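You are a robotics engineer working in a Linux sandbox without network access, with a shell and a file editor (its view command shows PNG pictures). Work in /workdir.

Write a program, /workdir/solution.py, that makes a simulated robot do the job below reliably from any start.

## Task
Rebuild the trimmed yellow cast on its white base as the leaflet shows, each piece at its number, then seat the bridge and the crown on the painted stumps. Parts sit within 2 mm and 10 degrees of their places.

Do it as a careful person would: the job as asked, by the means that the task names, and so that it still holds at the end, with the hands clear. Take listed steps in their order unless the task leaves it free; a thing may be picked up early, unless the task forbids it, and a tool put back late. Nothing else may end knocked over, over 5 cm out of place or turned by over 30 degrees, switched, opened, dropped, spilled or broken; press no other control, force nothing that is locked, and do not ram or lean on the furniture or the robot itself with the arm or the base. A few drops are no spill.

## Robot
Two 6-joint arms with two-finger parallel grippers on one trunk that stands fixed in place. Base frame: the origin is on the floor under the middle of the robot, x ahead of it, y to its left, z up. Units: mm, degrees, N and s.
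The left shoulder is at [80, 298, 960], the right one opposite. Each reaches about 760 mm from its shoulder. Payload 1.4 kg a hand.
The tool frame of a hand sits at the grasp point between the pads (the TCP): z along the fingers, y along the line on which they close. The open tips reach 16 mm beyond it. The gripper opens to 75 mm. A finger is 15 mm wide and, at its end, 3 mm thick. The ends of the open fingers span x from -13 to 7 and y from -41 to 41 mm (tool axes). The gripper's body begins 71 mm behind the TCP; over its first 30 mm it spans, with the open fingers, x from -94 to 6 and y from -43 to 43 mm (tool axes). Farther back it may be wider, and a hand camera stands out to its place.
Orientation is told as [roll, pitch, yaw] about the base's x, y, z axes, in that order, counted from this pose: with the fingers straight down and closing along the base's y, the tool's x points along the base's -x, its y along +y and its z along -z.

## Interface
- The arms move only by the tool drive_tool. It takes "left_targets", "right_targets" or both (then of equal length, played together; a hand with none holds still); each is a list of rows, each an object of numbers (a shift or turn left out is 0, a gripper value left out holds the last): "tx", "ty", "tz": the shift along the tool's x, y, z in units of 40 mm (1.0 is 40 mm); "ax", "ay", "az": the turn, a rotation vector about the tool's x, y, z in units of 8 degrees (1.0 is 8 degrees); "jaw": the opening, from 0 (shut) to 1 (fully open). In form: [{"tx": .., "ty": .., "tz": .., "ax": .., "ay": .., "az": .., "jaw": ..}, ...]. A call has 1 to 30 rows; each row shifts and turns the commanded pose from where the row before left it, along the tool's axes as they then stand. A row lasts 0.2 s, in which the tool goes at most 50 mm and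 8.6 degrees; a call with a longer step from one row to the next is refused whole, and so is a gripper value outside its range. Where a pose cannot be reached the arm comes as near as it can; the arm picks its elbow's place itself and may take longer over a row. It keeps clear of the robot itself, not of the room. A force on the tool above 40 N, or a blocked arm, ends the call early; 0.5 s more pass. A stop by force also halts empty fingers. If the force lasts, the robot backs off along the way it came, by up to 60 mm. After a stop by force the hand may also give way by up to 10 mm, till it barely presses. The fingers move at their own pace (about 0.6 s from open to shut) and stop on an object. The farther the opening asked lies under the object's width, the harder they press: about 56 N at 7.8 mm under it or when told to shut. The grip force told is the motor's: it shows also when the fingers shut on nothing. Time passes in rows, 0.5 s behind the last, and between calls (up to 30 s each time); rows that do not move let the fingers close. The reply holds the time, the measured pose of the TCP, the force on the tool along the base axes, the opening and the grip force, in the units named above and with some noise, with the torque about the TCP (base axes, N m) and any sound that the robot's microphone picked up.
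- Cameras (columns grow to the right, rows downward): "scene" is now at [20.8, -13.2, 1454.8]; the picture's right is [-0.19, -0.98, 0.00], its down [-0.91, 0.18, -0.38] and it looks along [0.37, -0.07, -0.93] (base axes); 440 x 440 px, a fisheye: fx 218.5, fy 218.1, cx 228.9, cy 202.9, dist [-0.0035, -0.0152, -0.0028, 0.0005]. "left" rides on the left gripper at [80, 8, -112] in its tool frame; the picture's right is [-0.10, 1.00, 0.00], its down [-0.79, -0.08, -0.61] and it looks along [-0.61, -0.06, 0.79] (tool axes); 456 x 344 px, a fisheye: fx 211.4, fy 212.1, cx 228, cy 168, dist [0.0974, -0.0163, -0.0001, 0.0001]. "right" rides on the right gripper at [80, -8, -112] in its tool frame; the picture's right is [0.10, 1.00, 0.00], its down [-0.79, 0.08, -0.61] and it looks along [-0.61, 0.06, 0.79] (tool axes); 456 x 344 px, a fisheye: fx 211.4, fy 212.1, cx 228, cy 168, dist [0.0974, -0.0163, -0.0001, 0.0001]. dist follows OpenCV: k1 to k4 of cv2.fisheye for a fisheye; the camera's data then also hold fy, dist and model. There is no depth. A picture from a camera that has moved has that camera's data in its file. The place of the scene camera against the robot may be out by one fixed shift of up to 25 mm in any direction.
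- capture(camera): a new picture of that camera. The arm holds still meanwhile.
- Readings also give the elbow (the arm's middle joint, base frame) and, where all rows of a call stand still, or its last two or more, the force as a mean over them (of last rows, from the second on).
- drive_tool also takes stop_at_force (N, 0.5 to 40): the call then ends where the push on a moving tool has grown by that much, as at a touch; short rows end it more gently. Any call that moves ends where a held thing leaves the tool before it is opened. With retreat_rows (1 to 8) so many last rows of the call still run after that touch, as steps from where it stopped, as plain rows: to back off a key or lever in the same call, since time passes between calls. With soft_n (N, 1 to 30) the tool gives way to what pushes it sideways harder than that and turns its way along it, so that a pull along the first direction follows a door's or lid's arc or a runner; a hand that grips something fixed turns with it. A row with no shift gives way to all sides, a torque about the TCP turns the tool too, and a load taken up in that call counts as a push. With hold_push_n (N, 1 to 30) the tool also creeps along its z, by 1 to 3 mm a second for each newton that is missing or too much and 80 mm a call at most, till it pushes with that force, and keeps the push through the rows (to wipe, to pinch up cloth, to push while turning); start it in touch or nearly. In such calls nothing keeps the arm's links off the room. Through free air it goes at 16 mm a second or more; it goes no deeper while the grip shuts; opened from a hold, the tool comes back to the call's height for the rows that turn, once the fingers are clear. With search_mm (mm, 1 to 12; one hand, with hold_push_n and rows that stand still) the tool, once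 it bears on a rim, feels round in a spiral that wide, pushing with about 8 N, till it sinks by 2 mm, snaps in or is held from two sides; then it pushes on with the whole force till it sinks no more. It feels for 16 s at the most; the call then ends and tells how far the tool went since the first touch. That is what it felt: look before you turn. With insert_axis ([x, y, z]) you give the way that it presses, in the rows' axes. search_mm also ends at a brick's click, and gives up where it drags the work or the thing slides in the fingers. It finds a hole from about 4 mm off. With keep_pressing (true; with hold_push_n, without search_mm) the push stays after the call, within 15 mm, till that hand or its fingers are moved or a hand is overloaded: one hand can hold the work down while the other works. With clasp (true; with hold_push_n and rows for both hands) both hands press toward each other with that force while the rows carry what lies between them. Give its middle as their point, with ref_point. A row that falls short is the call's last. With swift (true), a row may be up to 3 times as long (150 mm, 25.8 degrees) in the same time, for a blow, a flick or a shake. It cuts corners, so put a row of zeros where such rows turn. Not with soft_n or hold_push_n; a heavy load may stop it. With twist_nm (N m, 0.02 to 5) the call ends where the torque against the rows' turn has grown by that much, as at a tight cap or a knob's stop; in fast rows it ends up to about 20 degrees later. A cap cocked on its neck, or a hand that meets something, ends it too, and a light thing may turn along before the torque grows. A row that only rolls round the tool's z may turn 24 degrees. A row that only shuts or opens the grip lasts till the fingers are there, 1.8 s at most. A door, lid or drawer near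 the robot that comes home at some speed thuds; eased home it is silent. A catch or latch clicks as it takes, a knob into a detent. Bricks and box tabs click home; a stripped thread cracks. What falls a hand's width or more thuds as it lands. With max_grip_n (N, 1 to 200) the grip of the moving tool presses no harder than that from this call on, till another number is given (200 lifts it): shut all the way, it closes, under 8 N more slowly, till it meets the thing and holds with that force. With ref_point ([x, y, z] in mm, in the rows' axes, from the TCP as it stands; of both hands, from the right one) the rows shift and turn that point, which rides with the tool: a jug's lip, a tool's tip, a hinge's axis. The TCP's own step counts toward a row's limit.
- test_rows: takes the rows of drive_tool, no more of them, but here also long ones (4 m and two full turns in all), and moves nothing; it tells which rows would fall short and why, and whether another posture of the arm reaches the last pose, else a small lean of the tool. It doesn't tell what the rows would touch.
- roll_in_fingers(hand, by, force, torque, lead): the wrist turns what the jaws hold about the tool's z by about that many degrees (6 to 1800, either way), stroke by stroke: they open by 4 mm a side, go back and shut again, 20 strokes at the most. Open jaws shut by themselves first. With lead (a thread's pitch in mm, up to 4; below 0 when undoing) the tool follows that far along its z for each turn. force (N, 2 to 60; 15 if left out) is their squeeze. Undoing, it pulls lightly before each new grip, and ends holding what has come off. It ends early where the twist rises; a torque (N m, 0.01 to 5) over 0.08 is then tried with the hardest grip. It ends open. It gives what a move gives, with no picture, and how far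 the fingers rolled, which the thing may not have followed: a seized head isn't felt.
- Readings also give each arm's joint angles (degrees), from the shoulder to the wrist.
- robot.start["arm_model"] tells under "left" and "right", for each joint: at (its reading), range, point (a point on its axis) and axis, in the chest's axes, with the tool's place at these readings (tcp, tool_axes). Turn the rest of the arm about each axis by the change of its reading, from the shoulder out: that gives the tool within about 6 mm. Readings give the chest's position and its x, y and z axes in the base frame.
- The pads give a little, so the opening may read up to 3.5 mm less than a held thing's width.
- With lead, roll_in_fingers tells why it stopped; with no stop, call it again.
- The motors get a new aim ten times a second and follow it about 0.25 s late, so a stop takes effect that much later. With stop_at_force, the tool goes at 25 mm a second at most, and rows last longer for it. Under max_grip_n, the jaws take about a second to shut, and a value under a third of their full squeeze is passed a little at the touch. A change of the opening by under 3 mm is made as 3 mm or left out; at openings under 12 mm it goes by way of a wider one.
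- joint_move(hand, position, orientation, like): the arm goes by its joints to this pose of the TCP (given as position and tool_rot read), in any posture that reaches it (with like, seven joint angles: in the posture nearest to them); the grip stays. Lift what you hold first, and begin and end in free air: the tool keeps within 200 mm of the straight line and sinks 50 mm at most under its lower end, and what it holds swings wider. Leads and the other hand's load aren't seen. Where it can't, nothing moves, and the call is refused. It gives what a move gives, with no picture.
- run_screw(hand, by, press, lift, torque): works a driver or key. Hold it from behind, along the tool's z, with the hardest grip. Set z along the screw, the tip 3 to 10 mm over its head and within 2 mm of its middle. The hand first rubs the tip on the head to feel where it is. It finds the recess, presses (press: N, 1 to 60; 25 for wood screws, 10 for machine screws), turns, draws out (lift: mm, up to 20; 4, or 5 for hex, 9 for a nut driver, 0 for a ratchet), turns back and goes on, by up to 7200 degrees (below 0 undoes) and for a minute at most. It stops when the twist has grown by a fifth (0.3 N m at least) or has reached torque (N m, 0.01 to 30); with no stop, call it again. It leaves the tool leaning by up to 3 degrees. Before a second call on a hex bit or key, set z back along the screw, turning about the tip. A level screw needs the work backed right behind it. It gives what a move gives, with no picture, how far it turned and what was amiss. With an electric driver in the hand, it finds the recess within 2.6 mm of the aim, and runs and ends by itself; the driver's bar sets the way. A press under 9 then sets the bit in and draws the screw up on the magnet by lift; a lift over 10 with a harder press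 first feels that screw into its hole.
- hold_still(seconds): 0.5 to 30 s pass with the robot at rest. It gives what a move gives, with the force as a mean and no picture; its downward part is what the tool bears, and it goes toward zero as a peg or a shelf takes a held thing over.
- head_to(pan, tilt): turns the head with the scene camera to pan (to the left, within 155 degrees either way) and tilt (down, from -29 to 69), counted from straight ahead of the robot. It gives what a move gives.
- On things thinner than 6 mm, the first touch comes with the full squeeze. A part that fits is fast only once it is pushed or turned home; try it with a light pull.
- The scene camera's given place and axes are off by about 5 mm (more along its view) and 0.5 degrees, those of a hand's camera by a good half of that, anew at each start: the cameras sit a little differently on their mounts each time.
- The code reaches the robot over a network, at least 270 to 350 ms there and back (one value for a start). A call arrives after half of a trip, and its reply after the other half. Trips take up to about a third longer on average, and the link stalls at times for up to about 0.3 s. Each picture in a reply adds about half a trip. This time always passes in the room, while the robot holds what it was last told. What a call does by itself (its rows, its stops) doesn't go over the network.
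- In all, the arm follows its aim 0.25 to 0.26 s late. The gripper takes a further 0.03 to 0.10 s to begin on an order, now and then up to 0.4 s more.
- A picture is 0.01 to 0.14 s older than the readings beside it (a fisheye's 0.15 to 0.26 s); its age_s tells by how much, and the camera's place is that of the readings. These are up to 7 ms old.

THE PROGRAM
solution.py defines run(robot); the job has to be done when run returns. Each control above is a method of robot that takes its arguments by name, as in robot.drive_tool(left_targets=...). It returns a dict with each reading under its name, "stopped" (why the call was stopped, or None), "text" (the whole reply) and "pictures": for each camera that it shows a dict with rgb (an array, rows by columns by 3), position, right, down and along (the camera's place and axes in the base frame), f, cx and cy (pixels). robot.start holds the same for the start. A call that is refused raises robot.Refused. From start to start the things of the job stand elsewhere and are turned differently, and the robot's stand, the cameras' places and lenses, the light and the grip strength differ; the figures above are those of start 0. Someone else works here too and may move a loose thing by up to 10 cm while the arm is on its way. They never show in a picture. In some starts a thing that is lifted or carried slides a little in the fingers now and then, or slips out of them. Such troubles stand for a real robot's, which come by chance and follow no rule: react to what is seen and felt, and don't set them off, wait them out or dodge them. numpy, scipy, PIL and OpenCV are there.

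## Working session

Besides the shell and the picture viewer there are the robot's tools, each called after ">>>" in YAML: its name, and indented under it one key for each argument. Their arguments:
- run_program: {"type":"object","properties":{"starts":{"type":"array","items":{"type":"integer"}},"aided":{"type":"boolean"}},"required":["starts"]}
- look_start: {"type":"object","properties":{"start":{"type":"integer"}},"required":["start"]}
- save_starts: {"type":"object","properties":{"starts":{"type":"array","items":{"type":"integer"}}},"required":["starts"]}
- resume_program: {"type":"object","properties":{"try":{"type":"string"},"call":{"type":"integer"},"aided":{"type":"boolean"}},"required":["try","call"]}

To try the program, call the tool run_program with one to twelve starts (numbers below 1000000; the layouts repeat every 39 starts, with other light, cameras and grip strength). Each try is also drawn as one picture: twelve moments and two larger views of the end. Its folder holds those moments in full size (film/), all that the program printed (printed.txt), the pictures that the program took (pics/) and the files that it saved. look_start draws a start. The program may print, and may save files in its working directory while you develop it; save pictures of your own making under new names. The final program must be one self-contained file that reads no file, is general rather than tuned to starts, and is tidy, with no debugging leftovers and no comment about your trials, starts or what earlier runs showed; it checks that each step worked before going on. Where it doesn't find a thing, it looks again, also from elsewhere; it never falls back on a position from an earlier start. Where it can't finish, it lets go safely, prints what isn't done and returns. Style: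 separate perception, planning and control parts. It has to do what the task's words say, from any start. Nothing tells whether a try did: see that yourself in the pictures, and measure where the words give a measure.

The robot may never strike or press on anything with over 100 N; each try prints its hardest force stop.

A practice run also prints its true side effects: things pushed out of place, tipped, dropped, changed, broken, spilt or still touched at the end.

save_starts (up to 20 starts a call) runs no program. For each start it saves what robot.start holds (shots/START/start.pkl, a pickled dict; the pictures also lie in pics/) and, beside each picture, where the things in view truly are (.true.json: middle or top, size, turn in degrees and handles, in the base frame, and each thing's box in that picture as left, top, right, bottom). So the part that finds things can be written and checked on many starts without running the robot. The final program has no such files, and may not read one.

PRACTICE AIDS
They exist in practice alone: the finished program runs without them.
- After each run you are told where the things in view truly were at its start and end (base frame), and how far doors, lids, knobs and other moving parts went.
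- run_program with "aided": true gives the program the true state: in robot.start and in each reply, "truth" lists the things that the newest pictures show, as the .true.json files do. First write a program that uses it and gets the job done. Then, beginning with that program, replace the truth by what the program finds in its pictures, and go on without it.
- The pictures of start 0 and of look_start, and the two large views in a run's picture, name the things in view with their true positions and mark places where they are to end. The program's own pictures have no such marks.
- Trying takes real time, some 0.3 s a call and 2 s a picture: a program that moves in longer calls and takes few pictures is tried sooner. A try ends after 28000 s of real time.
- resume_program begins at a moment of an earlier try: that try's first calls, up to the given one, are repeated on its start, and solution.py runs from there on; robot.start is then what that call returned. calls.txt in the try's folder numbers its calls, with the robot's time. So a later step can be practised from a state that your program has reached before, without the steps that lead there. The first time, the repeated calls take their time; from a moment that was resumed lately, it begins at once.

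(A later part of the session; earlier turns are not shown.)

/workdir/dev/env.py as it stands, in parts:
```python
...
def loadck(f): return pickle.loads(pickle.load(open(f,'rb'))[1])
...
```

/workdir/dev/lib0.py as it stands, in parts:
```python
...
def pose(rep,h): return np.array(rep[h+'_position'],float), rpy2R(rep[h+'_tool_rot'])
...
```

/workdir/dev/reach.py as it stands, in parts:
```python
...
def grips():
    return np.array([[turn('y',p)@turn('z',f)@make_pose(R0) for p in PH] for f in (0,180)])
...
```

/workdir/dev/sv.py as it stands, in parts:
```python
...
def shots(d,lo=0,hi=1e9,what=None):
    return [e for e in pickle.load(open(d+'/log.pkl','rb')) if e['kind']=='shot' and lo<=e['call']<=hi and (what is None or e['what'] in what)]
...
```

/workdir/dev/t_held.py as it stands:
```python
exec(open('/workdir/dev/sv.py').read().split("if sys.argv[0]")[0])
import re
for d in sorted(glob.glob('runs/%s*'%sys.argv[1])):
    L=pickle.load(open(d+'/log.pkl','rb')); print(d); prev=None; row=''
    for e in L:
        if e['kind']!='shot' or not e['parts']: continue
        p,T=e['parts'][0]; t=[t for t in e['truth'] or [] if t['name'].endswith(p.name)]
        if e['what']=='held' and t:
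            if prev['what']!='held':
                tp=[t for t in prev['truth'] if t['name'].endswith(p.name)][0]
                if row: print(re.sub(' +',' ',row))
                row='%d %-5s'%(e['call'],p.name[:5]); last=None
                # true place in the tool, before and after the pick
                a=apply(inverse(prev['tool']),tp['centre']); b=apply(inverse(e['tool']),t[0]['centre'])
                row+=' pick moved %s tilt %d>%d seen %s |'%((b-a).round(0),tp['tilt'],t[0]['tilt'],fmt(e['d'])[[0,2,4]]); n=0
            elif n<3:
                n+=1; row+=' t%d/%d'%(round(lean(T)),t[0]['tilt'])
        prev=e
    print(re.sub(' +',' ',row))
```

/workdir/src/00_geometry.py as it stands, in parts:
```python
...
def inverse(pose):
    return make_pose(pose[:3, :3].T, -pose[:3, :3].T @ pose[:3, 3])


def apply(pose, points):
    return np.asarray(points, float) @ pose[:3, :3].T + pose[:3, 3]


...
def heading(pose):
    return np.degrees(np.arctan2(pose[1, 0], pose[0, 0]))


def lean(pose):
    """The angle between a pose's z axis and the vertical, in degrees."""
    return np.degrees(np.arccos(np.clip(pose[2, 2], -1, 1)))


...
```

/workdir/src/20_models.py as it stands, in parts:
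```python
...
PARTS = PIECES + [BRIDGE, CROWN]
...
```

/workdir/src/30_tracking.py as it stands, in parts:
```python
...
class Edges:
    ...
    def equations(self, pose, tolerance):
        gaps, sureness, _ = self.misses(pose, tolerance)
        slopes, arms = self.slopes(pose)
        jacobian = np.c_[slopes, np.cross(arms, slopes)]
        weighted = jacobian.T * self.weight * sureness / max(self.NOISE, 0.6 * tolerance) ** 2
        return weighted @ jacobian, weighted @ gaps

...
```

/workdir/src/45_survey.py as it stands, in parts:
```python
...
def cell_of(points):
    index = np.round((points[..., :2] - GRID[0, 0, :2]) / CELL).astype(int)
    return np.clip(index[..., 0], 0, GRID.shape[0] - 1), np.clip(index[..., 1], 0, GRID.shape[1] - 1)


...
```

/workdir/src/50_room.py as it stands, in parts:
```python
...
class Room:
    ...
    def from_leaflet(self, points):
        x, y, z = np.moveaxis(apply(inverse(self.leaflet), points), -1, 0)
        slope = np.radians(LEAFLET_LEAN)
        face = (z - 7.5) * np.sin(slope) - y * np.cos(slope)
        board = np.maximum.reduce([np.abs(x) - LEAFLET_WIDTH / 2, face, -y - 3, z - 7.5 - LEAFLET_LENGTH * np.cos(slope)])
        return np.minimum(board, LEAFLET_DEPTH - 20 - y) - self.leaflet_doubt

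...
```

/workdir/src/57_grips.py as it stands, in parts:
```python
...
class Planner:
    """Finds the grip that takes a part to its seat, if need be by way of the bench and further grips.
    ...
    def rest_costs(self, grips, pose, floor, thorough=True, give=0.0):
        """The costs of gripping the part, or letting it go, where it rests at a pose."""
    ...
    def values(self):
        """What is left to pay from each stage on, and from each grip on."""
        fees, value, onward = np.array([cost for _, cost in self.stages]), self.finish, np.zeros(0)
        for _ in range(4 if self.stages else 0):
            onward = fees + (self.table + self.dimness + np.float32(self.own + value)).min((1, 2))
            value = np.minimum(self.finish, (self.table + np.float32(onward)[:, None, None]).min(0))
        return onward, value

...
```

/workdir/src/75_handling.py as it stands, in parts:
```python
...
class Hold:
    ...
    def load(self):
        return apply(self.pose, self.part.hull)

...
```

```bash
cd /workdir && cat > dev/t_put.py <<'E'
exec(open('/workdir/dev/sv.py').read().split("if sys.argv[0]")[0])
import re
for d in sorted(sum([glob.glob('runs/%s*'%a) for a in sys.argv[1:]],[])):
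    try: L=pickle.load(open(d+'/log.pkl','rb'))
    except Exception: continue
    S=[e for e in L if e['kind']=='shot' and e['parts']]
    for a,b in zip(S,S[1:]):
        if a['what']=='held' and b['what']=='sight' and b.get('first') and b['parts'][0][0] is a['parts'][0][0] and b['call']-a['call']<20:
            p=a['parts'][0][0]
            ta=[t for t in a['truth'] if t['name'].endswith(p.name)]; tb=[t for t in b['truth'] if t['name'].endswith(p.name)]
            if not ta or not tb: continue
            T=a['tool']@a['held']
            print(d[5:],a['call'],p.name[:5],a['hand'][0],'tooltilt %d'%np.degrees(np.arcsin(a['tool'][2,0])),'est %.1f'%lean(T),'true',ta[0]['tilt'],'>',tb[0]['tilt'],'sc %.2f'%b['score'])
E
python dev/t_put.py 033 034 035 036; python dev/t_held.py 036 | cut -c1-130
```

```text
035_start4 475 molar r tooltilt -9 est 90.0 true 89 > 90 sc 1.29
035_start4 502 molar r tooltilt -53 est 0.2 true 0 > 0 sc 1.09
035_start4 620 crown r tooltilt -39 est 0.3 true 9 > 0 sc 0.97
036_start0 209 red d l tooltilt 1 est 0.1 true 2 > 0 sc 0.87
036_start0 481 molar r tooltilt 0 est 89.9 true 91 > 90 sc 1.26
036_start0 510 molar r tooltilt -53 est 0.5 true 1 > 0 sc 1.11
036_start2 347 molar l tooltilt -7 est 89.9 true 90 > 90 sc 1.30
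036_start2 427 molar r tooltilt -50 est 0.6 true 12 > 90 sc 0.13
036_start2 471 molar r tooltilt 44 est 0.4 true 3 > 90 sc 0.36
036_start2 517 molar r tooltilt 0 est 90.1 true 91 > 90 sc 1.17
036_start2 593 molar r tooltilt 44 est 0.2 true 3 > 2 sc 1.06
036_start2 834 crown r tooltilt -26 est 0.6 true 11 > 0 sc 1.29
036_start2 914 crown r tooltilt -45 est 179.8 true 72 > 172 sc 1.06
036_start2 948 crown r tooltilt -40 est 109.6 true 115 > 90 sc 1.07
036_start5 234 blue  l tooltilt -23 est 0.0 true 1 > 90 sc 0.80
036_start5 318 blue  l tooltilt 7 est 90.0 true 91 > 90 sc 1.18
036_start5 403 blue  l tooltilt -51 est 0.2 true 1 > 0 sc 1.08
036_start5 481 short l tooltilt 1 est 2.2 true 1 > 0 sc 1.34
036_start5 601 long  r tooltilt -7 est 2.0 true 0 > 0 sc 1.24
036_start5 668 green l tooltilt 0 est 0.1 true 1 > 0 sc 1.11
036_start5 754 molar l tooltilt 43 est 0.3 true 2 > 0 sc 1.18
036_start5 825 bridg l tooltilt 0 est 0.2 true 1 > 0 sc 1.28
036_start6 223 gap p l tooltilt 0 est 0.1 true 2 > 149 sc 0.08
036_start6 370 gap p r tooltilt 8 est 180.0 true 179 > 180 sc 1.24
036_start6 484 gap p r tooltilt 44 est 90.1 true 89 > 90 sc -0.13
036_start6 532 gap p r tooltilt -1 est 90.1 true 89 > 90 sc 1.31
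036_start6 617 gap p l tooltilt 21 est 0.5 true 23 > 90 sc 0.43
036_start6 661 gap p l tooltilt 0 est 89.4 true 90 > 90 sc 1.28
036_start6 692 gap p l tooltilt -33 est 90.1 true 79 > 90 sc 1.26
runs/036_start0
143 red d pick moved [0. 1. 2.] tilt 0>1 seen [0.4 1. 0.2] | t1/1 t0/0 t1/1
232 red d pick moved [ 0. -2. 0.] tilt 0>0 seen [-0.1 0.1 -0.9] | t0/1 t0/2 t0/1
273 gap p pick moved [-2. -0. 0.] tilt 0>1 seen [-0.3 0.1 0.4] | t1/1 t1/1 t2/1
316 blue pick moved [-0. -1. 0.] tilt 0>0 seen [-0.1 0.3 -0.7] | t0/1 t2/2 t1/1
354 short pick moved [-1. -1. -1.] tilt 0>0 seen [ 0.1 0.2 -0. ] | t0/2 t1/2 t1/2
394 long pick moved [-0. -1. -0.] tilt 0>5 seen [-0.2 0.3 -0.5] | t1/1 t1/0 t1/1
434 green pick moved [-0. 1. -0.] tilt 0>0 seen [-0.3 0.2 -0.1] | t1/1 t1/1 t1/1
478 molar pick moved [-1. -0. 1.] tilt 90>90 seen [-0.5 0.7 1. ] | t90/91
507 molar pick moved [-1. 1. 1.] tilt 90>90 seen [-0.1 0.2 0.7] | t1/1
538 molar pick moved [-0. -1. 1.] tilt 0>0 seen [-0.4 0.4 -1.8] | t0/2 t0/2 t1/2
595 bridg pick moved [ 1. -1. -0.] tilt 0>2 seen [0. 0.8 0.8] | t0/2 t1/2 t1/2
690 crown pick moved [ 0. -0. 1.] tilt 0>0 seen [-0.9 1. 12.3] | t1/12 t0/12 t1/12
runs/036_start2
129 red d pick moved [-0. -0. -1.] tilt 0>1 seen [-0.3 -0. 1.3] | t0/1 t1/1 t1/0
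162 gap p pick moved [-0. -1. 0.] tilt 0>0 seen [-0. 0.1 0.5] | t1/0 t1/1 t1/1
201 blue pick moved [ 1. -0. 2.] tilt 0>0 seen [ 1.2 0.9 -0.4] | t1/1 t2/1 t0/1
233 short pick moved [-0. -0. -1.] tilt 0>2 seen [-0.1 0.8 0.6] | t0/2 t1/2 t1/2
269 long pick moved [ 0. 2. -1.] tilt 0>2 seen [-0. -0.1 0.4] | t0/0 t1/1 t0/0
305 green pick moved [-1. 0. -0.] tilt 0>1 seen [-0.1 -0.1 1.1] | t1/1 t1/0 t1/0
344 molar pick moved [-0. -1. -0.] tilt 90>90 seen [-0.2 -0.1 0.1] | t91/90
371 molar pick moved [-0. 2. 0.] tilt 90>90 seen [-6. 9.8 -0.5] | t1/3 t0/2 t0/2
468 molar pick moved [0. 0. 0.] tilt 90>90 seen [0.4 0.5 0.6] | t0/3
514 molar pick moved [-0. -0. 0.] tilt 90>90 seen [-0.3 0.6 1. ] | t89/91
590 molar pick moved [0. 0. 0.] tilt 90>90 seen [-0.4 -0.1 0.5] | t0/3
619 molar pick moved [0. 0. 1.] tilt 2>2 seen [ 0.2 0.4 -0.1] | t1/2 t2/2 t2/2
672 bridg pick moved [ 0. -0. -0.] tilt 0>1 seen [ 0.2 0.1 -0.2] | t1/1 t0/2 t1/2
718 crown pick moved [-0. 1. 0.] tilt 0>1 seen [-1.6 4.7 7.5] | t0/8 t5/7 t1/12
911 crown pick moved [ 1. -0. -0.] tilt 0>0 seen [0.1 0.5 0.8] | t175/72
945 crown pick moved [-0. -1. -1.] tilt 172>176 seen [-0.2 0.2 -0.4] | t109/115
runs/036_start5
126 red d pick moved [ 1. 0. -0.] tilt 0>1 seen [ 0. -0. 0.6] | t1/1 t1/0 t0/1
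163 gap p pick moved [-0. -0. 1.] tilt 0>1 seen [ 0. -0. 0.] | t1/0 t0/0 t1/0
231 blue pick moved [-1. 0. 0.] tilt 0>0 seen [-0. 0.1 0.1] | t0/1
314 blue pick moved [ 1. -1. -0.] tilt 90>90 seen [ 0.5 -0. -0.1] | t90/91
399 blue pick moved [ 0. -1. 0.] tilt 90>90 seen [-0. 0.1 -0.1] | t0/1
424 blue pick moved [ 0. -0. 0.] tilt 0>0 seen [ 0.2 -0. -0.3] | t1/0 t1/0 t0/0
478 short pick moved [ 1. -1. -1.] tilt 0>1 seen [-0.1 0.3 -0.5] | t2/1
506 short pick moved [-1. 1. 0.] tilt 0>0 seen [ 0.2 -0.2 -0.3] | t0/1 t1/1 t1/1
598 long pick moved [-0. -0. -1.] tilt 0>1 seen [-0.3 0.5 0. ] | t2/0
628 long pick moved [-0. -0. -0.] tilt 0>0 seen [-0.1 0.2 0.1] | t0/0 t0/1 t0/1
665 green pick moved [-0. -1. -0.] tilt 0>1 seen [-0. -0.8 -0.1] | t1/1
692 green pick moved [-1. 0. -0.] tilt 0>0 seen [ 0.4 -0.2 -0.3] | t0/1 t1/1 t1/0
750 molar pick moved [ 1. -0. 0.] tilt 90>90 seen [0.8 0.4 1. ] | t1/2
775 molar pick moved [-0. -1. -1.] tilt 0>3 seen [ 0.1 0.1 -0. ] | t0/1 t1/1 t0/2
822 bridg pick moved [-1. -1. -0.] tilt 0>0 seen [-0.2 -0.2 0.2] | t1/1
850 bridg pick moved [-1. -1. 0.] tilt 0>0 seen [-0.2 -0.2 -0.1] | t1/0 t0/0 t0/1
894 crown pick moved [-3. -1. -3.] tilt 0>1 seen [ -5.4 -2.9 -29. ] | t0/28 t0/29 t1/29
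runs/036_start6
133 red d pick moved [-1. 0. 0.] tilt 0>1 seen [-0.5 0.1 -0.3] | t0/1 t1/0 t1/1
170 gap p pick moved [ 0. -1. -3.] tilt 0>1 seen [-1.7 -2.7 0.2] | t0/2 t1/2 t2/1
367 gap p pick moved [0. 2. 1.] tilt 180>180 seen [ 0.5 0.8 -1.1] | t179/179
480 gap p pick moved [ 1. -1. -0.] tilt 180>180 seen [0.1 0.4 0.1] | t90/89
529 gap p pick moved [ 1. -1. 1.] tilt 90>90 seen [0.1 0.4 1.1] | t90/89
558 gap p pick moved [0. 1. 0.] tilt 90>89 seen [ 1.2 2.2 11.5] | t0/12 t2/10 t3/10
658 gap p pick moved [-0. 1. -1.] tilt 90>90 seen [0. 0.4 0.1] | t89/90
689 gap p pick moved [-0. -0. 1.] tilt 90>91 seen [ 3.7 -0.7 -11.4] | t90/79
740 gap p pick moved [-1. 0. 0.] tilt 90>89 seen [-0.4 -0.1 -0.1] | t1/0 t2/2 t3/3
```

```bash
cd /workdir && sed -n 164,170p runs/036_start6/calls.txt | cut -c1-300; ls runs/036_start6 runs/036_start6/pics | head -30; cat > dev/t_seq.py <<'E'
exec(open('/workdir/dev/sv.py').read().split("if sys.argv[0]")[0])
import re
d='runs/'+sys.argv[1]
for e in shots(d,float(sys.argv[2]),float(sys.argv[3])):
    if not e['parts']: continue
    p,T=e['parts'][0]; t=[t for t in e['truth'] or [] if t['name'].endswith(p.name)]
    print(re.sub(' +',' ','%d %s j %s tool %s est-in-tool %s true %s sc %.2f'%(e['call'],e['what'],e['joints'].round(1),e['tool'][:3,3].round(1),apply(inverse(e['tool'])@T,p.middle).round(1),t and apply(inverse(e['tool']),t[0]['centre']).round(1),e['score'])))
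E
python dev/t_seq.py 036_start6 156 178; python dev/t_seq.py 036_start5 878 897
```

```text
164 453.8 s capture
165 455.9 s drive_tool
166 456.2 s capture
167 458.7 s drive_tool
168 461.2 s drive_tool
169 463.4 s drive_tool
170 463.8 s capture
runs/036_start6:
calls.txt
ck_0.pkl
ck_1.pkl
ck_2.pkl
film
film.png
log.pkl
pics
printed.txt
say.txt
solution.py

runs/036_start6/pics:
000_left.json
000_left.png
000_right.json
000_right.png
000_scene.json
000_scene.png
008_scene.json
008_scene.png
011_left.json
011_left.png
013_left.json
013_left.png
016_left.json
016_left.png
020_left.json
020_left.png
157 sight j [ 24.8 72.1 34.6 68.9 91.2 -37.6] tool [535.5 125.9 783.6] est-in-tool [-2.6 0.8 30.8] true [ 2.6 -5.5 32.7] sc 1.17
160 sight j [ 24.8 74.2 36.8 64.2 91.2 -37.6] tool [538.6 124.3 756.1] est-in-tool [ 0.9 -2.2 4.3] true [ 5.7 -7.9 5.1] sc 1.26
162 sight j [ 24.8 72.6 37.8 65.1 91.2 -37.6] tool [535.5 126. 765.7] est-in-tool [-2.5 0. 13.9] true [ 2.7 -5.8 14.7] sc 1.22
164 sight j [ 24.8 72.4 35.3 66.6 90.8 -37.6] tool [540. 122.4 777.7] est-in-tool [ 3.5 -2.4 26.1] true [ 8.3 -8.4 26.6] sc 1.17
166 sight j [ 24.8 72.6 37.1 65.8 90.8 -38. ] tool [535.5 124.8 768.1] est-in-tool [-1.5 0.3 17.6] true [ 3.8 -5.2 17.2] sc 1.21
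170 held j [ 24.8 71.4 34.3 70.5 90.7 -38. ] tool [532.7 126. 792.1] est-in-tool [-3.2 0.3 14.8] true [ 4.1 -6.3 14.3] sc 1.24
173 held j [ 35.4 37.2 83.4 56.9 92.1 -105.8] tool [453. 95.8 853.7] est-in-tool [-3.4 -0. 15.1] true [-3.7 -1.2 13.7] sc 1.33
175 held j [ 36.1 37.6 87.7 51.1 92.7 -105.1] tool [451.2 93.6 834.2] est-in-tool [-3.4 -0. 15. ] true [-4. -1.7 14.2] sc 1.37
177 held j [ 36. 38.3 88.8 49.1 92.5 -104.8] tool [451.4 93.3 824.8] est-in-tool [-3.4 -0.2 15.1] true [-4. -2.1 14.8] sc 1.26
878 sight j [ 31.4 71.6 34.4 50.6 85.1 -14. ] tool [552. 1.7 791.9] est-in-tool [ 7.2 3.3 26.9] true [ 8.8 1.6 24.4] sc 0.94
880 sight j [ 31. 72.4 33.6 50.9 84.9 -14.5] tool [553.3 4.6 787.4] est-in-tool [ 2.8 -4.3 23.8] true [ 5.9 -1.3 20.7] sc 0.92
882 sight j [ 31.6 73.4 32.7 50.6 85. -13.9] tool [552.8 -1.7 783.7] est-in-tool [ 7. 4.3 17.4] true [ 8.3 3.5 15.7] sc 0.99
884 sight j [ 31.6 73.5 34.2 49.7 86.6 -13.8] tool [552.4 4.1 775.5] est-in-tool [-2. 0. 12.4] true [ 1.1 -0.6 9.8] sc 0.93
886 sight j [ 31.6 73.4 33.6 49.7 86.6 -13. ] tool [554.2 2.4 779. ] est-in-tool [ 3.5 -0.1 15.4] true [ 4.7 -0.6 12.1] sc 0.97
888 sight j [ 31.6 73.4 33.2 50.5 86.7 -13.3] tool [553.4 3.1 780.7] est-in-tool [ 1.2 0.3 17.8] true [ 4.3 -0.7 14.2] sc 0.92
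890 sight j [ 31.6 73.5 33.6 49.6 86.7 -13.3] tool [554.7 2.4 778.5] est-in-tool [ 2.4 -0.2 14.5] true [ 4.9 -1. 11.5] sc 0.95
894 held j [ 31.6 72.9 24.8 58.5 86.8 -13.3] tool [555.1 2.5 822.3] est-in-tool [-1.1 -0.5 11.4] true [ 1.6 -2. 8.3] sc 0.81
897 held j [ 31.2 64. 38.5 83.2 91.4 -23.6] tool [453.2 93.1 844.9] est-in-tool [-0.9 -0.8 11.4] true [-0.3 -0.8 7.9] sc 0.79
```

```bash
cd /workdir && cat dev/t_plan.py dev/t_rest.py; sed -n 100,173p src/00_geometry.py; sed -n 256,270p src/57_grips.py
```

```text
exec(open('/workdir/dev/env.py').read())
w,=loadck(sys.argv[1]); room=w.room; room.survey.__dict__.setdefault("cleared",np.full(GRID.shape[:2],CLUTTER)); cals=[a.calibration for a in w.arms]
for p in PARTS:
    if p in room.seated: continue
    if p not in room.loose: room.seated.append(p); continue
    grips_of(p); f=room.loose[p]; t=time.time(); row=p.name
    try:
      for it in range(3):
        pl=Planner(p,room,cals); i,g=pl.first_grip(f); T=f.pose@g.poses; del room.loose[p]
        d=pl.destination(i,inverse(g.poses),g.widths,T[:3,3]); row+=' | arm%d tilt %d c%.1f w%.0f pad %s'%(i,np.degrees(np.arcsin(T[2,0])),g.costs,g.widths,apply(g.poses,PAD_MIDDLE).round())
        if d is None: row+=' seat tilt %d c%.1f'%(np.degrees(np.arcsin(g.poses[2,0])),pl.seat_costs(Grips(g.poses[None],np.array([g.widths]),np.zeros(1)))[i,0]); break
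        row+=' stage %s lean %d tilt %d'%(d[:2,3].round(),lean(d),np.degrees(np.arcsin((d@g.poses)[2,0]))); f=room.loose[p]=Find(p,d)
    except Trouble as e: row+=str(e)
    room.seated.append(p); print(' '.join(row.split()),'%.1fs'%(time.time()-t))
exec(open('/workdir/dev/env.py').read())
for p in PARTS:
    g=grips_of(p)
    vol=[ConvexHull(q).volume for q in p.shape.parts]; com=np.average([q.mean(0) for q in p.shape.parts],0,vol)
    print(p.name,len(g.costs),'com',com.round(1),'size',np.ptp(p.hull,axis=0).round(1))
    fair=[fair_grips(r@g.poses,g.widths,0.) for r in p.rests]
    for k,r in enumerate(p.rests):
        pts=apply(r,p.hull); c=apply(r,com); foot=ConvexHull(pts[pts[:,2]<.25,:2]-c[:2],qhull_options='QJ')
        print('  ',k,'up',r[2,:3].round(2),'steady %.2f'%(-foot.equations[:,2].max()/c[2]),'n',fair[k].sum(),' '.join('%4.1f'%(g.costs[fair[k]&f].min() if (fair[k]&f).any() else -1) for f in fair).replace('-1.0','   -'))
    return np.degrees(np.arccos(np.clip(pose[2, 2], -1, 1)))


class Shape:
    """A rigid thing: a union of convex parts, with points sampled along its edges.

    parts are (points, material); marks are (outline, normal, material), for the patches
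    that lie in a face, with their outline running anticlockwise about the normal.
    """

    def __init__(self, parts, marks=(), spacing=0.9):
        self.parts = [np.asarray(points, float) for points, _ in parts]
        self.materials = [material for _, material in parts]
        self.marks = [(np.asarray(o, float), np.asarray(n, float), m) for o, n, m in marks]
        self.corners = np.vstack(self.parts + [outline for outline, _, _ in self.marks])
        self.planes, self.spheres, edges, first = [], [], [], 0
        for points, material in zip(self.parts, self.materials):
            hull = ConvexHull(points)
            self.planes.append(np.unique(hull.equations.round(5), axis=0))
            middle = middle_of(points)
            self.spheres.append((middle, np.linalg.norm(points - middle, axis=1).max()))
            for face, (triangle, others) in enumerate(zip(hull.simplices, hull.neighbors)):
                for k, other in enumerate(others):
                    n1, n2 = hull.equations[face, :3], hull.equations[other, :3]
                    if other > face and n1 @ n2 < 0.9995:
                        i, j = np.delete(triangle, k) + first
                        edges.append((i, j, n1, n2, material, len(self.planes) - 1))
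            first += len(points)
        for outline, normal, material in self.marks:
            for k in range(len(outline)):
                edges.append((first + k, first + (k + 1) % len(outline), normal, normal, material, -1))
            first += len(outline)
        self._sample(edges, spacing)

    def _sample(self, edges, spacing):
        rows = []
        for i, j, *rest in edges:
            length = np.linalg.norm(self.corners[j] - self.corners[i])
            count = max(1, round(length / spacing))
            rows += [(i, j, (k + 0.5) / count, length / count, *rest) for k in range(count)]
        i, j, fraction, length, n1, n2, material, part = map(np.array, zip(*rows))
        points = self.corners[i] + fraction[:, None] * (self.corners[j] - self.corners[i])

        def buried(offsets):
            inside = [((points + 0.03 * offsets) @ planes[:, :3].T + planes[:, 3]).max(1) < 0 for planes in self.planes]
            return np.any([mask & (part != index) for index, mask in enumerate(inside)], 0) & (part >= 0)

        keep = ~buried(unit(n1 + n2))
        n1, n2 = (np.where(buried(a - b)[:, None], unit(b + 0.2 * a), a) for a, b in ((n1, n2), (n2, n1)))
        rounded = np.array([len(corners) > 16 for corners in self.parts])[part]
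        self.sharp = (((n1 * n2).sum(1) < 0.85) & ~rounded & (material != "black"))[keep]
        self.ends, self.fraction = np.c_[i, j][keep], fraction[keep]
        self.points, self.length = points[keep], length[keep]
        self.tangent = unit(self.corners[j] - self.corners[i])[keep]
        self.to_corner = (np.minimum(fraction, 1 - fraction)
                          * np.linalg.norm(self.corners[j] - self.corners[i], axis=1))[keep]
        self.n1, self.n2, self.material, self.part = n1[keep], n2[keep], material[keep], part[keep]

    def cast(self, origin, directions):
        """For unit rays in the shape's frame: the distance to the first part met, and that part."""
        nearest = np.full(len(directions), np.inf)
        which = np.full(len(directions), -1)
        for index, (planes, (middle, radius)) in enumerate(zip(self.planes, self.spheres)):
            offset = middle - origin
            near = np.flatnonzero(offset @ offset - (directions @ offset) ** 2 < radius ** 2)
            if not len(near):
                continue
            slope = directions[near] @ planes[:, :3].T
            crossing = -(planes[:, :3] @ origin + planes[:, 3]) / np.where(slope == 0, 1e-12, slope)
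            enter = np.where(slope < 0, crossing, -np.inf).max(1)
            leave = np.where(slope >= 0, crossing, np.inf).min(1)
            hit = (enter < leave) & (enter > 0) & (enter < nearest[near])
            nearest[near[hit]], which[near[hit]] = enter[hit], index
        return nearest, which

    def destination(self, arm, held, width, near, must_stage=False):
        """Where to put down a part that an arm holds, or None if it can go to its seat."""
        grip = Grips(inverse(held)[None], np.array([width]), np.zeros(1))
        direct = np.inf if must_stage else self.seat_costs(grip, self.GIVE)[arm, 0]
        if np.isfinite(direct) and (not self.stages or direct < self.STAGE_COST + 1):
            return None

        def choose(onward, _):
            best = (None, direct, None)
            for stage in np.argsort(onward):
                if onward[stage] >= best[1]:
                    break
                pose = self.stages[stage][0]
                if onward[stage] + self.rest_costs(grip, pose, BENCH, False, self.GIVE)[arm, 0] < best[1]:
```

```bash
cd /workdir && cat src/10_kinematics.py src/55_routes.py; sed -n 1,128p src/45_survey.py
```

```text
# ======================================================================================
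# The arms: six joints, in degrees, from the shoulder out.
# ======================================================================================

FINGERS_DOWN = make_pose(np.diag([-1.0, 1.0, -1.0]))


def rotations(axis, radians):
    """A stack of rotation matrices about the x (0), y (1) or z (2) axis."""
    i, j = (axis + 1) % 3, (axis + 2) % 3
    stack = np.zeros(np.shape(radians) + (3, 3))
    stack[..., axis, axis] = 1
    stack[..., i, i] = stack[..., j, j] = np.cos(radians)
    stack[..., j, i] = np.sin(radians)
    stack[..., i, j] = -stack[..., j, i]
    return stack


class Kinematics:
    UPPER_ARM, FOREARM, ELBOW_OFFSET, WRIST, SHOULDER_OFFSET = 264.0, 245.0, 60.0, 74.0, 20.0
    WRIST_TO_TOOL = np.array([44.0, 0.0, 166.3])
    LOW = np.array([-140.0, -80.0, 22.0, -85.0, 6.0, -115.0])
    HIGH = np.array([165.0, 112.0, 170.0, 85.0, 174.0, 115.0])

    def __init__(self, hand):
        self.side = 1.0 if hand == "right" else -1.0
        self.root = np.array([60.0, -300.0 * self.side, 960.0])

    def chain(self, joints):
        """The shoulder, the elbow, the forearm's end, the wrist and the tool's pose."""
        q = np.radians(np.moveaxis(np.asarray(joints, float), -1, 0))
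        swing = rotations(2, self.side * q[0])
        fore = q[1] + q[2] - np.pi / 2
        hand = swing @ rotations(1, fore + q[3] - np.pi / 2)
        shoulder = self.root + swing @ [self.SHOULDER_OFFSET, 0, 0]
        elbow = shoulder + swing @ rotations(1, q[1]) @ [0, 0, self.UPPER_ARM]
        end = elbow + swing @ rotations(1, fore) @ [self.FOREARM, 0, self.ELBOW_OFFSET]
        wrist = end + hand @ [0, 0, -self.WRIST]
        pose = np.zeros(wrist.shape[:-1] + (4, 4))
        pose[..., :3, :3] = (hand @ rotations(0, -self.side * (q[4] - np.pi / 2))
                             @ rotations(2, -self.side * q[5]) @ FINGERS_DOWN[:3, :3])
        pose[..., :3, 3] = wrist + pose[..., :3, :3] @ self.WRIST_TO_TOOL
        pose[..., 3, 3] = 1
        return shoulder, elbow, end, wrist, pose

    def forward(self, joints):
        return self.chain(joints)[-1]

    def solve(self, poses):
        """The joints for tool poses; out of reach, the elbow's angle is under its limit."""
        axes = poses[..., :3, :3]
        wrist = poses[..., :3, 3] - axes @ self.WRIST_TO_TOOL - self.root
        swing = np.arctan2(wrist[..., 1], wrist[..., 0])
        local = rotations(2, -swing) @ axes @ FINGERS_DOWN[:3, :3]
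        pitch = np.arctan2(local[..., 0, 2], local[..., 2, 2])
        roll = -np.arcsin(np.clip(local[..., 1, 2], -1, 1))
        spin = np.arctan2(local[..., 1, 0], local[..., 1, 1])
        out = np.hypot(wrist[..., 0], wrist[..., 1]) - self.SHOULDER_OFFSET + self.WRIST * np.sin(pitch)
        up = wrist[..., 2] + self.WRIST * np.cos(pitch)
        upper, fore = self.UPPER_ARM, np.hypot(self.FOREARM, self.ELBOW_OFFSET)
        bend = np.arccos(np.clip((out ** 2 + up ** 2 - upper ** 2 - fore ** 2) / (2 * upper * fore), -1, 1))
        lift = np.arctan2(out, up) - np.arctan2(fore * np.sin(bend), upper + fore * np.cos(bend))
        elbow = bend + np.arctan2(self.ELBOW_OFFSET, self.FOREARM)
        return np.degrees(np.stack([self.side * swing, lift, elbow, pitch - lift - elbow + np.pi,
                                    np.pi / 2 - self.side * roll, -self.side * spin], -1))

    def margin(self, joints):
        """How many degrees the tightest joint has left."""
        return np.minimum(joints - self.LOW, self.HIGH - joints).min(-1)

    def jacobian(self, joints, tool_point=(0, 0, 0)):
        """The shift (mm) of a point of the tool and its turn (degrees) for a degree of each joint."""
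        poses = self.forward(joints + np.vstack([np.zeros(6), 0.01 * np.eye(6)]))
        points = poses[:, :3, :3] @ np.asarray(tool_point, float) + poses[:, :3, 3]
        turns = Rotation.from_matrix(poses[1:, :3, :3] @ poses[0, :3, :3].T).as_rotvec(degrees=True)
        return np.c_[points[1:] - points[0], turns].T / 0.01


# ======================================================================================
# Planning: routes, and places to look from.
# ======================================================================================

def upright_tool(yaw, pitch, roll=0.0):
    """A stack of tool poses at the origin, turned from fingers-down by angles in degrees."""
    yaw, pitch, roll = np.radians(np.broadcast_arrays(yaw, pitch, roll))
    poses = np.tile(np.eye(4), yaw.shape + (1, 1))
    poses[..., :3, :3] = rotations(2, yaw) @ rotations(1, pitch) @ rotations(0, roll) @ FINGERS_DOWN[:3, :3]
    return poses


def viewpoints(calibration, room, target, distances, aims, opening, slack=20.0):
    """The reachable, clear tool poses that show the target at those distances and aims.

    An aim is the angle from the tool's z toward the fingers, as seen from the camera.
    Returns their joints, and the cameras' places.
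    """
    outward = np.degrees(np.arctan2(*(target - calibration.kinematics.root)[1::-1]))
    yaw, pitch, roll, distance, aim = (a.ravel() for a in np.meshgrid(
        outward + np.arange(-110, 111, 20), np.arange(-66, 13, 11), (-22, 0, 22), distances, np.radians(aims)))
    poses = upright_tool(yaw, pitch, roll)
    in_tool = calibration.mount[:3, 3] + distance[:, None] * np.c_[-np.sin(aim), 0 * aim, np.cos(aim)]
    poses[:, :3, 3] = target - np.einsum("nij,nj->ni", poses[:, :3, :3], in_tool)
    joints = calibration.joints_for(poses)
    keep = (calibration.kinematics.margin(joints) > 5) & (poses[:, 2, 3] > BENCH + 54)
    poses, joints = poses[keep], joints[keep]
    keep = np.minimum(*room.clearance(poses, opening)) > slack
    return joints[keep], (poses[keep] @ calibration.mount)[:, :3, 3]


def posture_toward(calibration, room, target, distances, cost, slack):
    """The posture that shows a target from near by, and from the side that costs least, or None."""
    joints, cameras = viewpoints(calibration, room, target, distances, (5, 14), 0, slack)
    if not len(joints):
        return None
    return joints[np.argmin(cost(unit(cameras - target)) + np.linalg.norm(cameras - target, axis=1) / 250
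                            + np.abs(joints[:, 4:] - [90, 0]).sum(1) / 1200)]


def calibration_posture(calibration, room, opening, tried, near):
    """A posture that shows the base: from afar a plain one, from near the one that is most unlike the others."""
    target = room.base[:3, 3]
    for distances in ((115, 150), (150, 190), (190, 240))[0 if near else 1:]:
        joints, cameras = viewpoints(calibration, room, target, distances, (10, 16), opening, 15 if near else 35)
        steep = unit(cameras - target)[:, 2]
        joints, steep = joints[steep > 0.6], steep[steep > 0.6]
        if len(joints) > 20:
            break
    if not len(joints):
        raise Trouble("an arm cannot look at the base")
    weights = [2, 1, 1, 1.5, 1.5, 1]
    unlike = np.min([np.linalg.norm((joints - other) * weights, axis=1) for other in tried or [0]], 0)
    plain = 100 * steep - np.abs(joints[:, 4:] - [90, 0]).sum(1)
    return joints[np.argmax(unlike if near else np.minimum(unlike, 40) * 3 + plain)]


def route(calibration, room, start, goal, opening, load=None):
    """Waypoints of joints from start to goal that keep clear of the room, or None."""
    ends = calibration.tool(np.array([start, goal]))
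    needed = np.minimum(15.0, np.minimum(*room.clearance(ends, opening, load=load)) - 1.5)

    def lowest(poses):
        return carried(poses, finger_points(opening) if load is None else load)[..., 2].min(-1)

    def raised(pose, rise, back):
        away = -room.leaflet[:3, 1] * back + [0, 0, rise]
        for drawn_in in (0, 25, 50, 90):
            joints = calibration.joints_for(shift(*(away - drawn_in * unit((pose[:3, 3] - calibration.kinematics.root) * [1, 1, 0]))) @ pose)
            if calibration.kinematics.margin(joints) > 0:
                break
        return joints

    def stretch(a, b, straight):
        joints = np.linspace(a, b, int(np.abs(b - a).max() / 2.5) + 2)
        if straight:
            poses = calibration.tool(joints)
            poses[:, :3, 3] = np.linspace(poses[0, :3, 3], poses[-1, :3, 3], len(poses))
            joints = calibration.joints_for(poses)
        return joints[1:]

    lifts = [(0, 0), (22, 0), (45, 0), (80, 20), (130, 60), (60, 80), (190, 120)]
    for first, last in sorted(itertools.product(lifts, lifts), key=lambda pair: np.sum(pair)):
        up, over = raised(ends[0], *first), raised(ends[1], *last)
        for straight in (True, False) if load is not None else (False, True):
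            path = np.vstack([stretch(start, up, False), stretch(up, over, straight), stretch(over, goal, False)])
            if calibration.kinematics.margin(path).min() < min(0, calibration.kinematics.margin(np.array([start, goal])).min()) - 1:
                continue
            poses = calibration.tool(path)
            from_ends = np.linalg.norm(poses[:, None, :3, 3] - ends[:, :3, 3], axis=2)
            aside = np.linalg.norm(poses[:, None, :2, 3] - ends[:, :2, 3], axis=2)
            if (lowest(poses) < np.minimum((lowest(ends) - 2 + 0.3 * aside).min(1), BENCH + 44)).any():
                continue
            if (np.minimum(*room.clearance(poses, opening, load=load)) > np.minimum(needed + 0.15 * from_ends, 20).min(1)).all():
                return path
    return None


# ======================================================================================
# Perception: the survey of the bench, and telling which part lies how.
# ======================================================================================

CELL = 3.0
GRID = level_grid((490, 0), (390, 540), CELL, BENCH)
CLUTTER = 58.0


def cell_of(points):
    index = np.round((points[..., :2] - GRID[0, 0, :2]) / CELL).astype(int)
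    return np.clip(index[..., 0], 0, GRID.shape[0] - 1), np.clip(index[..., 1], 0, GRID.shape[1] - 1)


def disc(radius):
    size = 2 * int(round(radius)) + 1
    return cv2.getStructuringElement(cv2.MORPH_ELLIPSE, (size, size))


def white_gains(picture, base):
    """The gains that make the top of the base neutral."""
    points = apply(base, level_grid((0, 0), 28, 2, 0))
    colours = picture.sample(picture.project(points)).reshape(-1, 3)
    colours = colours[(colours.min(1) > 45) & (colours.max(1) < 250)]
    return np.median(colours / colours[:, 1:2], 0) / np.exp([0.01, 0, -0.02]) if len(colours) > 100 else np.ones(3)


class Survey:
    """Gathers what pictures tell of each cell of the bench: how low it is free, and its colour."""

    LEVELS = np.array([0, 8, RACK_TOP, 24, 34, 46])
    RANGE = 340.0
    # Where parts are sought: their material, and the height of their middle on the bench or in a rack.
    LAYERS = (("yellow", 6.0), ("yellow", 17.0), ("porcelain", 4.5), ("porcelain", 26.0))

    def __init__(self):
        self.free = np.zeros((len(self.LEVELS),) + GRID.shape[:2], np.uint8)
        self.wood, self.seen = np.zeros((2,) + GRID.shape[:2], np.uint8)
        self.cleared = np.full(GRID.shape[:2], CLUTTER)
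        self.ayes, self.noes = np.zeros((2, len(self.LAYERS)) + GRID.shape[:2], np.uint8)

    def add(self, picture):
        def at(height, mask):
            points = GRID + [0, 0, height]
            near = np.linalg.norm(points - picture.camera[:3, 3], axis=2) < self.RANGE
            pixels = picture.project(points[near])
            whole = np.round(pixels[picture.covers(pixels)]).astype(int)
            near[near] = picture.covers(pixels)
            values = np.zeros(near.shape + mask.shape[2:], np.uint8)
            values[near] = mask[whole[:, 1], whole[:, 0]]
            return values

        masks = {name: np.uint8(picture.map_of(name) > 0.45) for name in ("bench", "wood", "yellow", "porcelain")}
        green = picture.rgb[..., 1]
        masks["bench"] &= green > max(50, 0.55 * np.percentile(np.r_[0, green[masks["bench"] > 0]], 80))
        bench, ground = cv2.erode(masks["bench"], disc(1)), cv2.erode(masks["bench"] | masks["wood"], disc(1))
        self.free += np.maximum.accumulate([at(level, ground if level >= RACK_TOP else bench) for level in self.LEVELS])
        self.wood += at(RACK_TOP, masks["wood"])
        self.seen += at(0, np.uint8(green > 30))
        masks["porcelain"] &= picture.rgb.min(2) > 40
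        for layer, (material, height) in enumerate(self.LAYERS):
            mask = ndimage.grey_opening(masks[material], 2)
            votes = at(height, np.dstack([cv2.dilate(mask, disc(1)), ground & (1 - cv2.dilate(mask, disc(3)))]))
            self.ayes[layer] += votes[..., 0]
            self.noes[layer] += votes[..., 1]

    def forget(self, middle, radius):
        """Drops what was seen near a point."""
        near = np.linalg.norm(GRID[..., :2] - middle[:2], axis=2) < radius
        for counts in (self.free, self.wood, self.seen, self.ayes, self.noes):
            counts[..., near] = 0
        self.cleared[near] = CLUTTER

    def bench(self):
        """The cells where the bench is bare."""
        bare = cv2.morphologyEx(np.uint8(self.free[0] >= np.maximum(2, 0.3 * self.seen)), cv2.MORPH_OPEN, disc(1))
        labels, count = ndimage.label(bare)
        return (np.bincount(labels.ravel()) > 150)[labels] & (bare > 0)

    def racks(self):
        """The cells of the wooden racks, with what stands on them."""
        wood = cv2.morphologyEx(np.uint8((self.wood >= 2) & (self.free[0] <= self.wood // 3)), cv2.MORPH_OPEN, disc(2))
        labels, count = ndimage.label(cv2.morphologyEx(wood, cv2.MORPH_CLOSE, disc(7)) & np.uint8(self.free[0] <= 2 + self.wood // 3))
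        return ndimage.binary_fill_holes((np.bincount(labels.ravel()) > 150)[labels] & (labels > 0))

    def extent(self):
        """The cells within the outline of the bench, as far as it was seen."""
        cells = np.zeros(GRID.shape[:2], np.uint8)
        if self.bench().any():
            cv2.fillConvexPoly(cells, cv2.convexHull(np.argwhere(self.bench())[:, ::-1].astype(np.int32)), 1)
        return cv2.dilate(cells, disc(1)) > 0

    def heights(self):
        """An upper bound of how high things stand in each cell; nothing stands beside the bench."""
        heights = np.r_[self.LEVELS, CLUTTER][(self.free < 2).sum(0)]
        heights[self.racks()] = RACK_TOP
        return np.where(cv2.erode(np.uint8(self.extent()), disc(4)) | ~self.bench().any(), heights, 0)

    def spots(self, material):
        """The places that show a material from several sides, the clearest first."""
        layers = [k for k, layer in enumerate(self.LAYERS) if layer[0] == material]
        ayes, noes = self.ayes[layers].astype(np.float32), self.noes[layers].astype(np.float32)
        scores = ndimage.gaussian_filter((ayes - noes) / (ayes + noes + 1.5), (0, 0.8, 0.8)) * self.extent()
        if material == "porcelain":
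            around = np.float32(disc(8)) - np.pad(disc(5), 3)
            scores[0] *= cv2.filter2D(np.float32(self.bench() | self.racks()), -1, around / around.sum()) > 0.7
            scores[1] *= cv2.erode(np.uint8(self.racks()), disc(2))
        score, spots = scores.max(0), []
        while score.max() > 0.25 and len(spots) < 20:
            cell = np.unravel_index(score.argmax(), score.shape)
            spots.append(GRID[cell] + [0, 0, self.LAYERS[layers[scores[(slice(None), *cell)].argmax()]][1]])
            score[np.linalg.norm(GRID - GRID[cell], axis=2) < 16] = 0
        return spots

    def rack_heading(self, point):
        """The heading of the rack under a point, whose y runs along it toward that point, or None."""
        labels = ndimage.label(self.racks())[0]
        cells = GRID[(labels == labels[cell_of(point)]) & (labels > 0)]
        if len(cells) * CELL ** 2 < 0.4 * np.prod(RACK_SIZE):
            return None
        middle, size, angle = cv2.minAreaRect(np.float32(cells[:, :2]))
        angle += 90 * (size[0] > size[1])
        return angle + 180 * (turn("z", angle)[:2, 1] @ (point[:2] - middle) < 0)


# The surfaces that cannot be told from a part's material by their colour.
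```

```bash
cd /workdir && cat > dev/t_nogrip.py <<'E'
exec(open('/workdir/dev/env.py').read())
w,=loadck(sys.argv[1]); room=w.room; cals=[a.calibration for a in w.arms]
p=PARTS[int(sys.argv[2])]; f=room.loose[p]
print('find',f.pose[:3,3].round(),heading(f.pose).round(),lean(f.pose),f.racked,'base',room.base[:3,3].round(),heading(room.base).round(),'leaflet',room.leaflet[:3,3].round(),heading(room.leaflet).round(),room.from_leaflet(f.middle))
for give in (0,.7,1.4,2.8):
    pl=Planner(p,room,cals,(),give)
    tools=f.pose@pl.grips.poses
    a=pl.rest_costs(pl.grips,f.pose,f.floor,False); b=pl.rest_costs(pl.grips,f.pose,f.floor,True)
    print(give,'reach',np.isfinite(a).sum(1),'clear',np.isfinite(b).sum(1),'finish',np.isfinite(pl.finish).sum(1))
im=cv2.applyColorMap(np.uint8(room.heights*4.3),cv2.COLORMAP_JET)
for q in room.loose.values(): cv2.circle(im,tuple(int(c) for c in cell_of(q.middle)[::-1]),3,(255,255,255) if q is f else (0,0,0),1)
cv2.circle(im,tuple(int(c) for c in cell_of(room.base[:3,3])[::-1]),15,(255,255,255),1)
cv2.imwrite('dev/a.png',cv2.resize(im[::-1,::-1][90:240,60:300],None,fx=4,fy=4,interpolation=0))
E
python dev/t_nogrip.py runs/036_start6/ck_2.pkl 2
```

```text
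find [357. -83. 750.] 123.0 8.537736462515939e-07 False base [462.  69. 794.] -67.0 leaflet [607. 121. 740.] -44.0 309.7593385151696
0 reach [436 431] clear [0 0] finish [91 16]
0.7 reach [464 447] clear [0 0] finish [142  29]
1.4 reach [473 450] clear [0 0] finish [197  36]
2.8 reach [495 477] clear [0 0] finish [256  54]
```

View /workdir/dev/a.png

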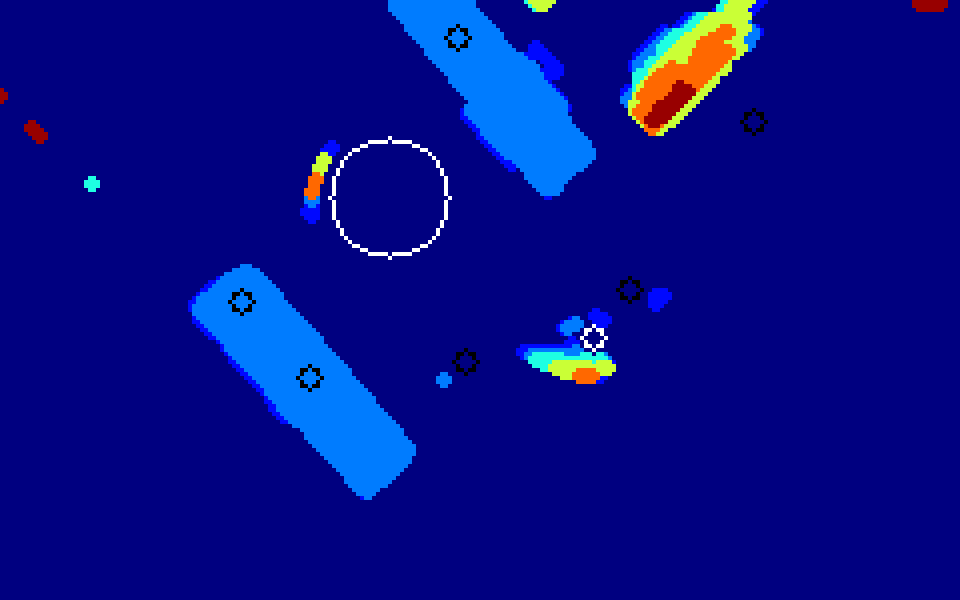

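```bash
cd /workdir && cat > dev/t_facets.py <<'E'
exec(open('/workdir/dev/env.py').read())
for p in PARTS:
    shape=p.shape
    volumes = [ConvexHull(points).volume for points in shape.parts]
    middle = np.average([points.mean(0) for points in shape.parts], 0, volumes)
    hull, found = ConvexHull(shape.corners), []
    for plane in np.unique(hull.equations.round(3), axis=0):
        axes = Rotation.align_vectors([[0, 0, -1]], [plane[:3]])[0].as_matrix()
        points = (shape.corners - middle) @ axes.T
        height = -points[:, 2].min()
        foot = ConvexHull(points[points[:, 2] < 0.25 - height, :2], qhull_options="QJ")
        found.append((-foot.equations[:, 2].max() / height, axes[2]))
    out=[]
    for s,u in sorted(found,key=lambda a:-a[0]):
        if s>-0.06 and all(u@o<0.95 for _,o in out): out.append((s,u))
    print(p.name,middle.round(1),len(p.rests),' '.join('%.2f:%s'%(s,','.join('%d'%round(10*x) for x in u)) for s,u in out))
E
python dev/t_facets.py; python dev/sv.py 036_start6 228 300 sight 10 30
```

```text
red die [-0.   0.1  7.2] 8 1.33:-10,-1,0 1.33:10,0,0 0.46:0,10,0 0.46:0,-10,0 0.20:0,0,-10 0.13:0,-8,-5 0.11:0,9,-5 0.06:0,0,10
gap piece [-0.   0.2  7.2] 6 1.05:-10,-1,0 1.05:10,-1,0 0.38:0,10,0 0.38:0,-10,0 0.26:0,0,-10 0.06:0,0,10
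blue die [-0.   0.1  6.6] 8 1.97:-10,-1,0 1.96:10,-1,0 0.54:0,10,0 0.40:0,-10,0 0.11:0,-8,-6 0.10:0,0,-10 0.08:0,8,-5 0.07:0,0,10
short front piece [-0.2  1.1  9.2] 9 0.30:9,-4,0 0.20:-8,-6,0 0.19:0,-9,-4 0.09:1,1,-10 0.09:-1,9,-5 0.09:0,0,10 0.08:1,10,0 0.08:0,-10,0 0.05:7,-3,7 0.01:-9,0,-4 0.01:-6,-4,6 -0.03:9,2,-4
long front piece [0.2 1.5 9.4] 8 0.39:0,-9,-4 0.20:-1,-1,-10 0.15:-9,-4,0 0.15:0,9,-4 0.11:-6,-3,8 0.07:0,0,10 0.05:0,10,0 0.05:0,-10,0 0.00:9,-1,-4 -0.03:7,-7,0 -0.03:-1,3,-9 -0.04:5,-5,7
green die [0.  0.2 7.2] 8 1.20:10,-1,0 1.20:-10,-1,0 0.45:0,10,0 0.45:0,-10,0 0.19:0,0,-10 0.15:0,-8,-5 0.10:0,9,-5 0.06:0,0,10
molar piece [-0.1  0.1  9.9] 6 1.30:-10,0,0 1.13:10,-1,0 0.27:0,-10,-3 0.25:0,0,-10 0.24:0,10,-2 0.05:0,0,10
bridge [-2.2  0.5  4.8] 9 1.36:0,0,-10 0.81:0,0,10 0.25:-1,8,6 0.24:0,-9,-4 0.13:1,9,-4 0.10:0,-10,-1 0.09:1,10,-1 0.08:10,-1,1 0.06:-10,-2,2 -0.03:-10,2,1 -0.03:10,2,0 -0.04:0,-10,3
crown [-0.  -0.   4.8] 10 1.47:0,0,-10 0.79:0,0,10 0.21:-9,0,-3 0.21:9,0,-3 0.16:10,0,0 0.16:-10,0,0 0.16:0,9,-4 0.16:0,-9,-4 0.15:5,9,0 0.15:5,-9,0 0.15:-5,9,0 0.15:-5,-9,0 0.12:-8,4,-4 0.12:-8,-4,-4 0.12:8,4,-4 0.12:8,-4,-4 0.12:-4,8,-4 0.12:4,8,-4 0.12:-4,-8,-4 0.12:4,-8,-4 0.09:9,-4,0 0.09:9,4,0 0.09:-9,-4,0 0.09:-9,4,0 0.09:0,10,0 0.09:0,-10,0 0.04:0,9,4 0.04:0,-9,4 -0.02:9,0,3 -0.02:-9,0,3
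```

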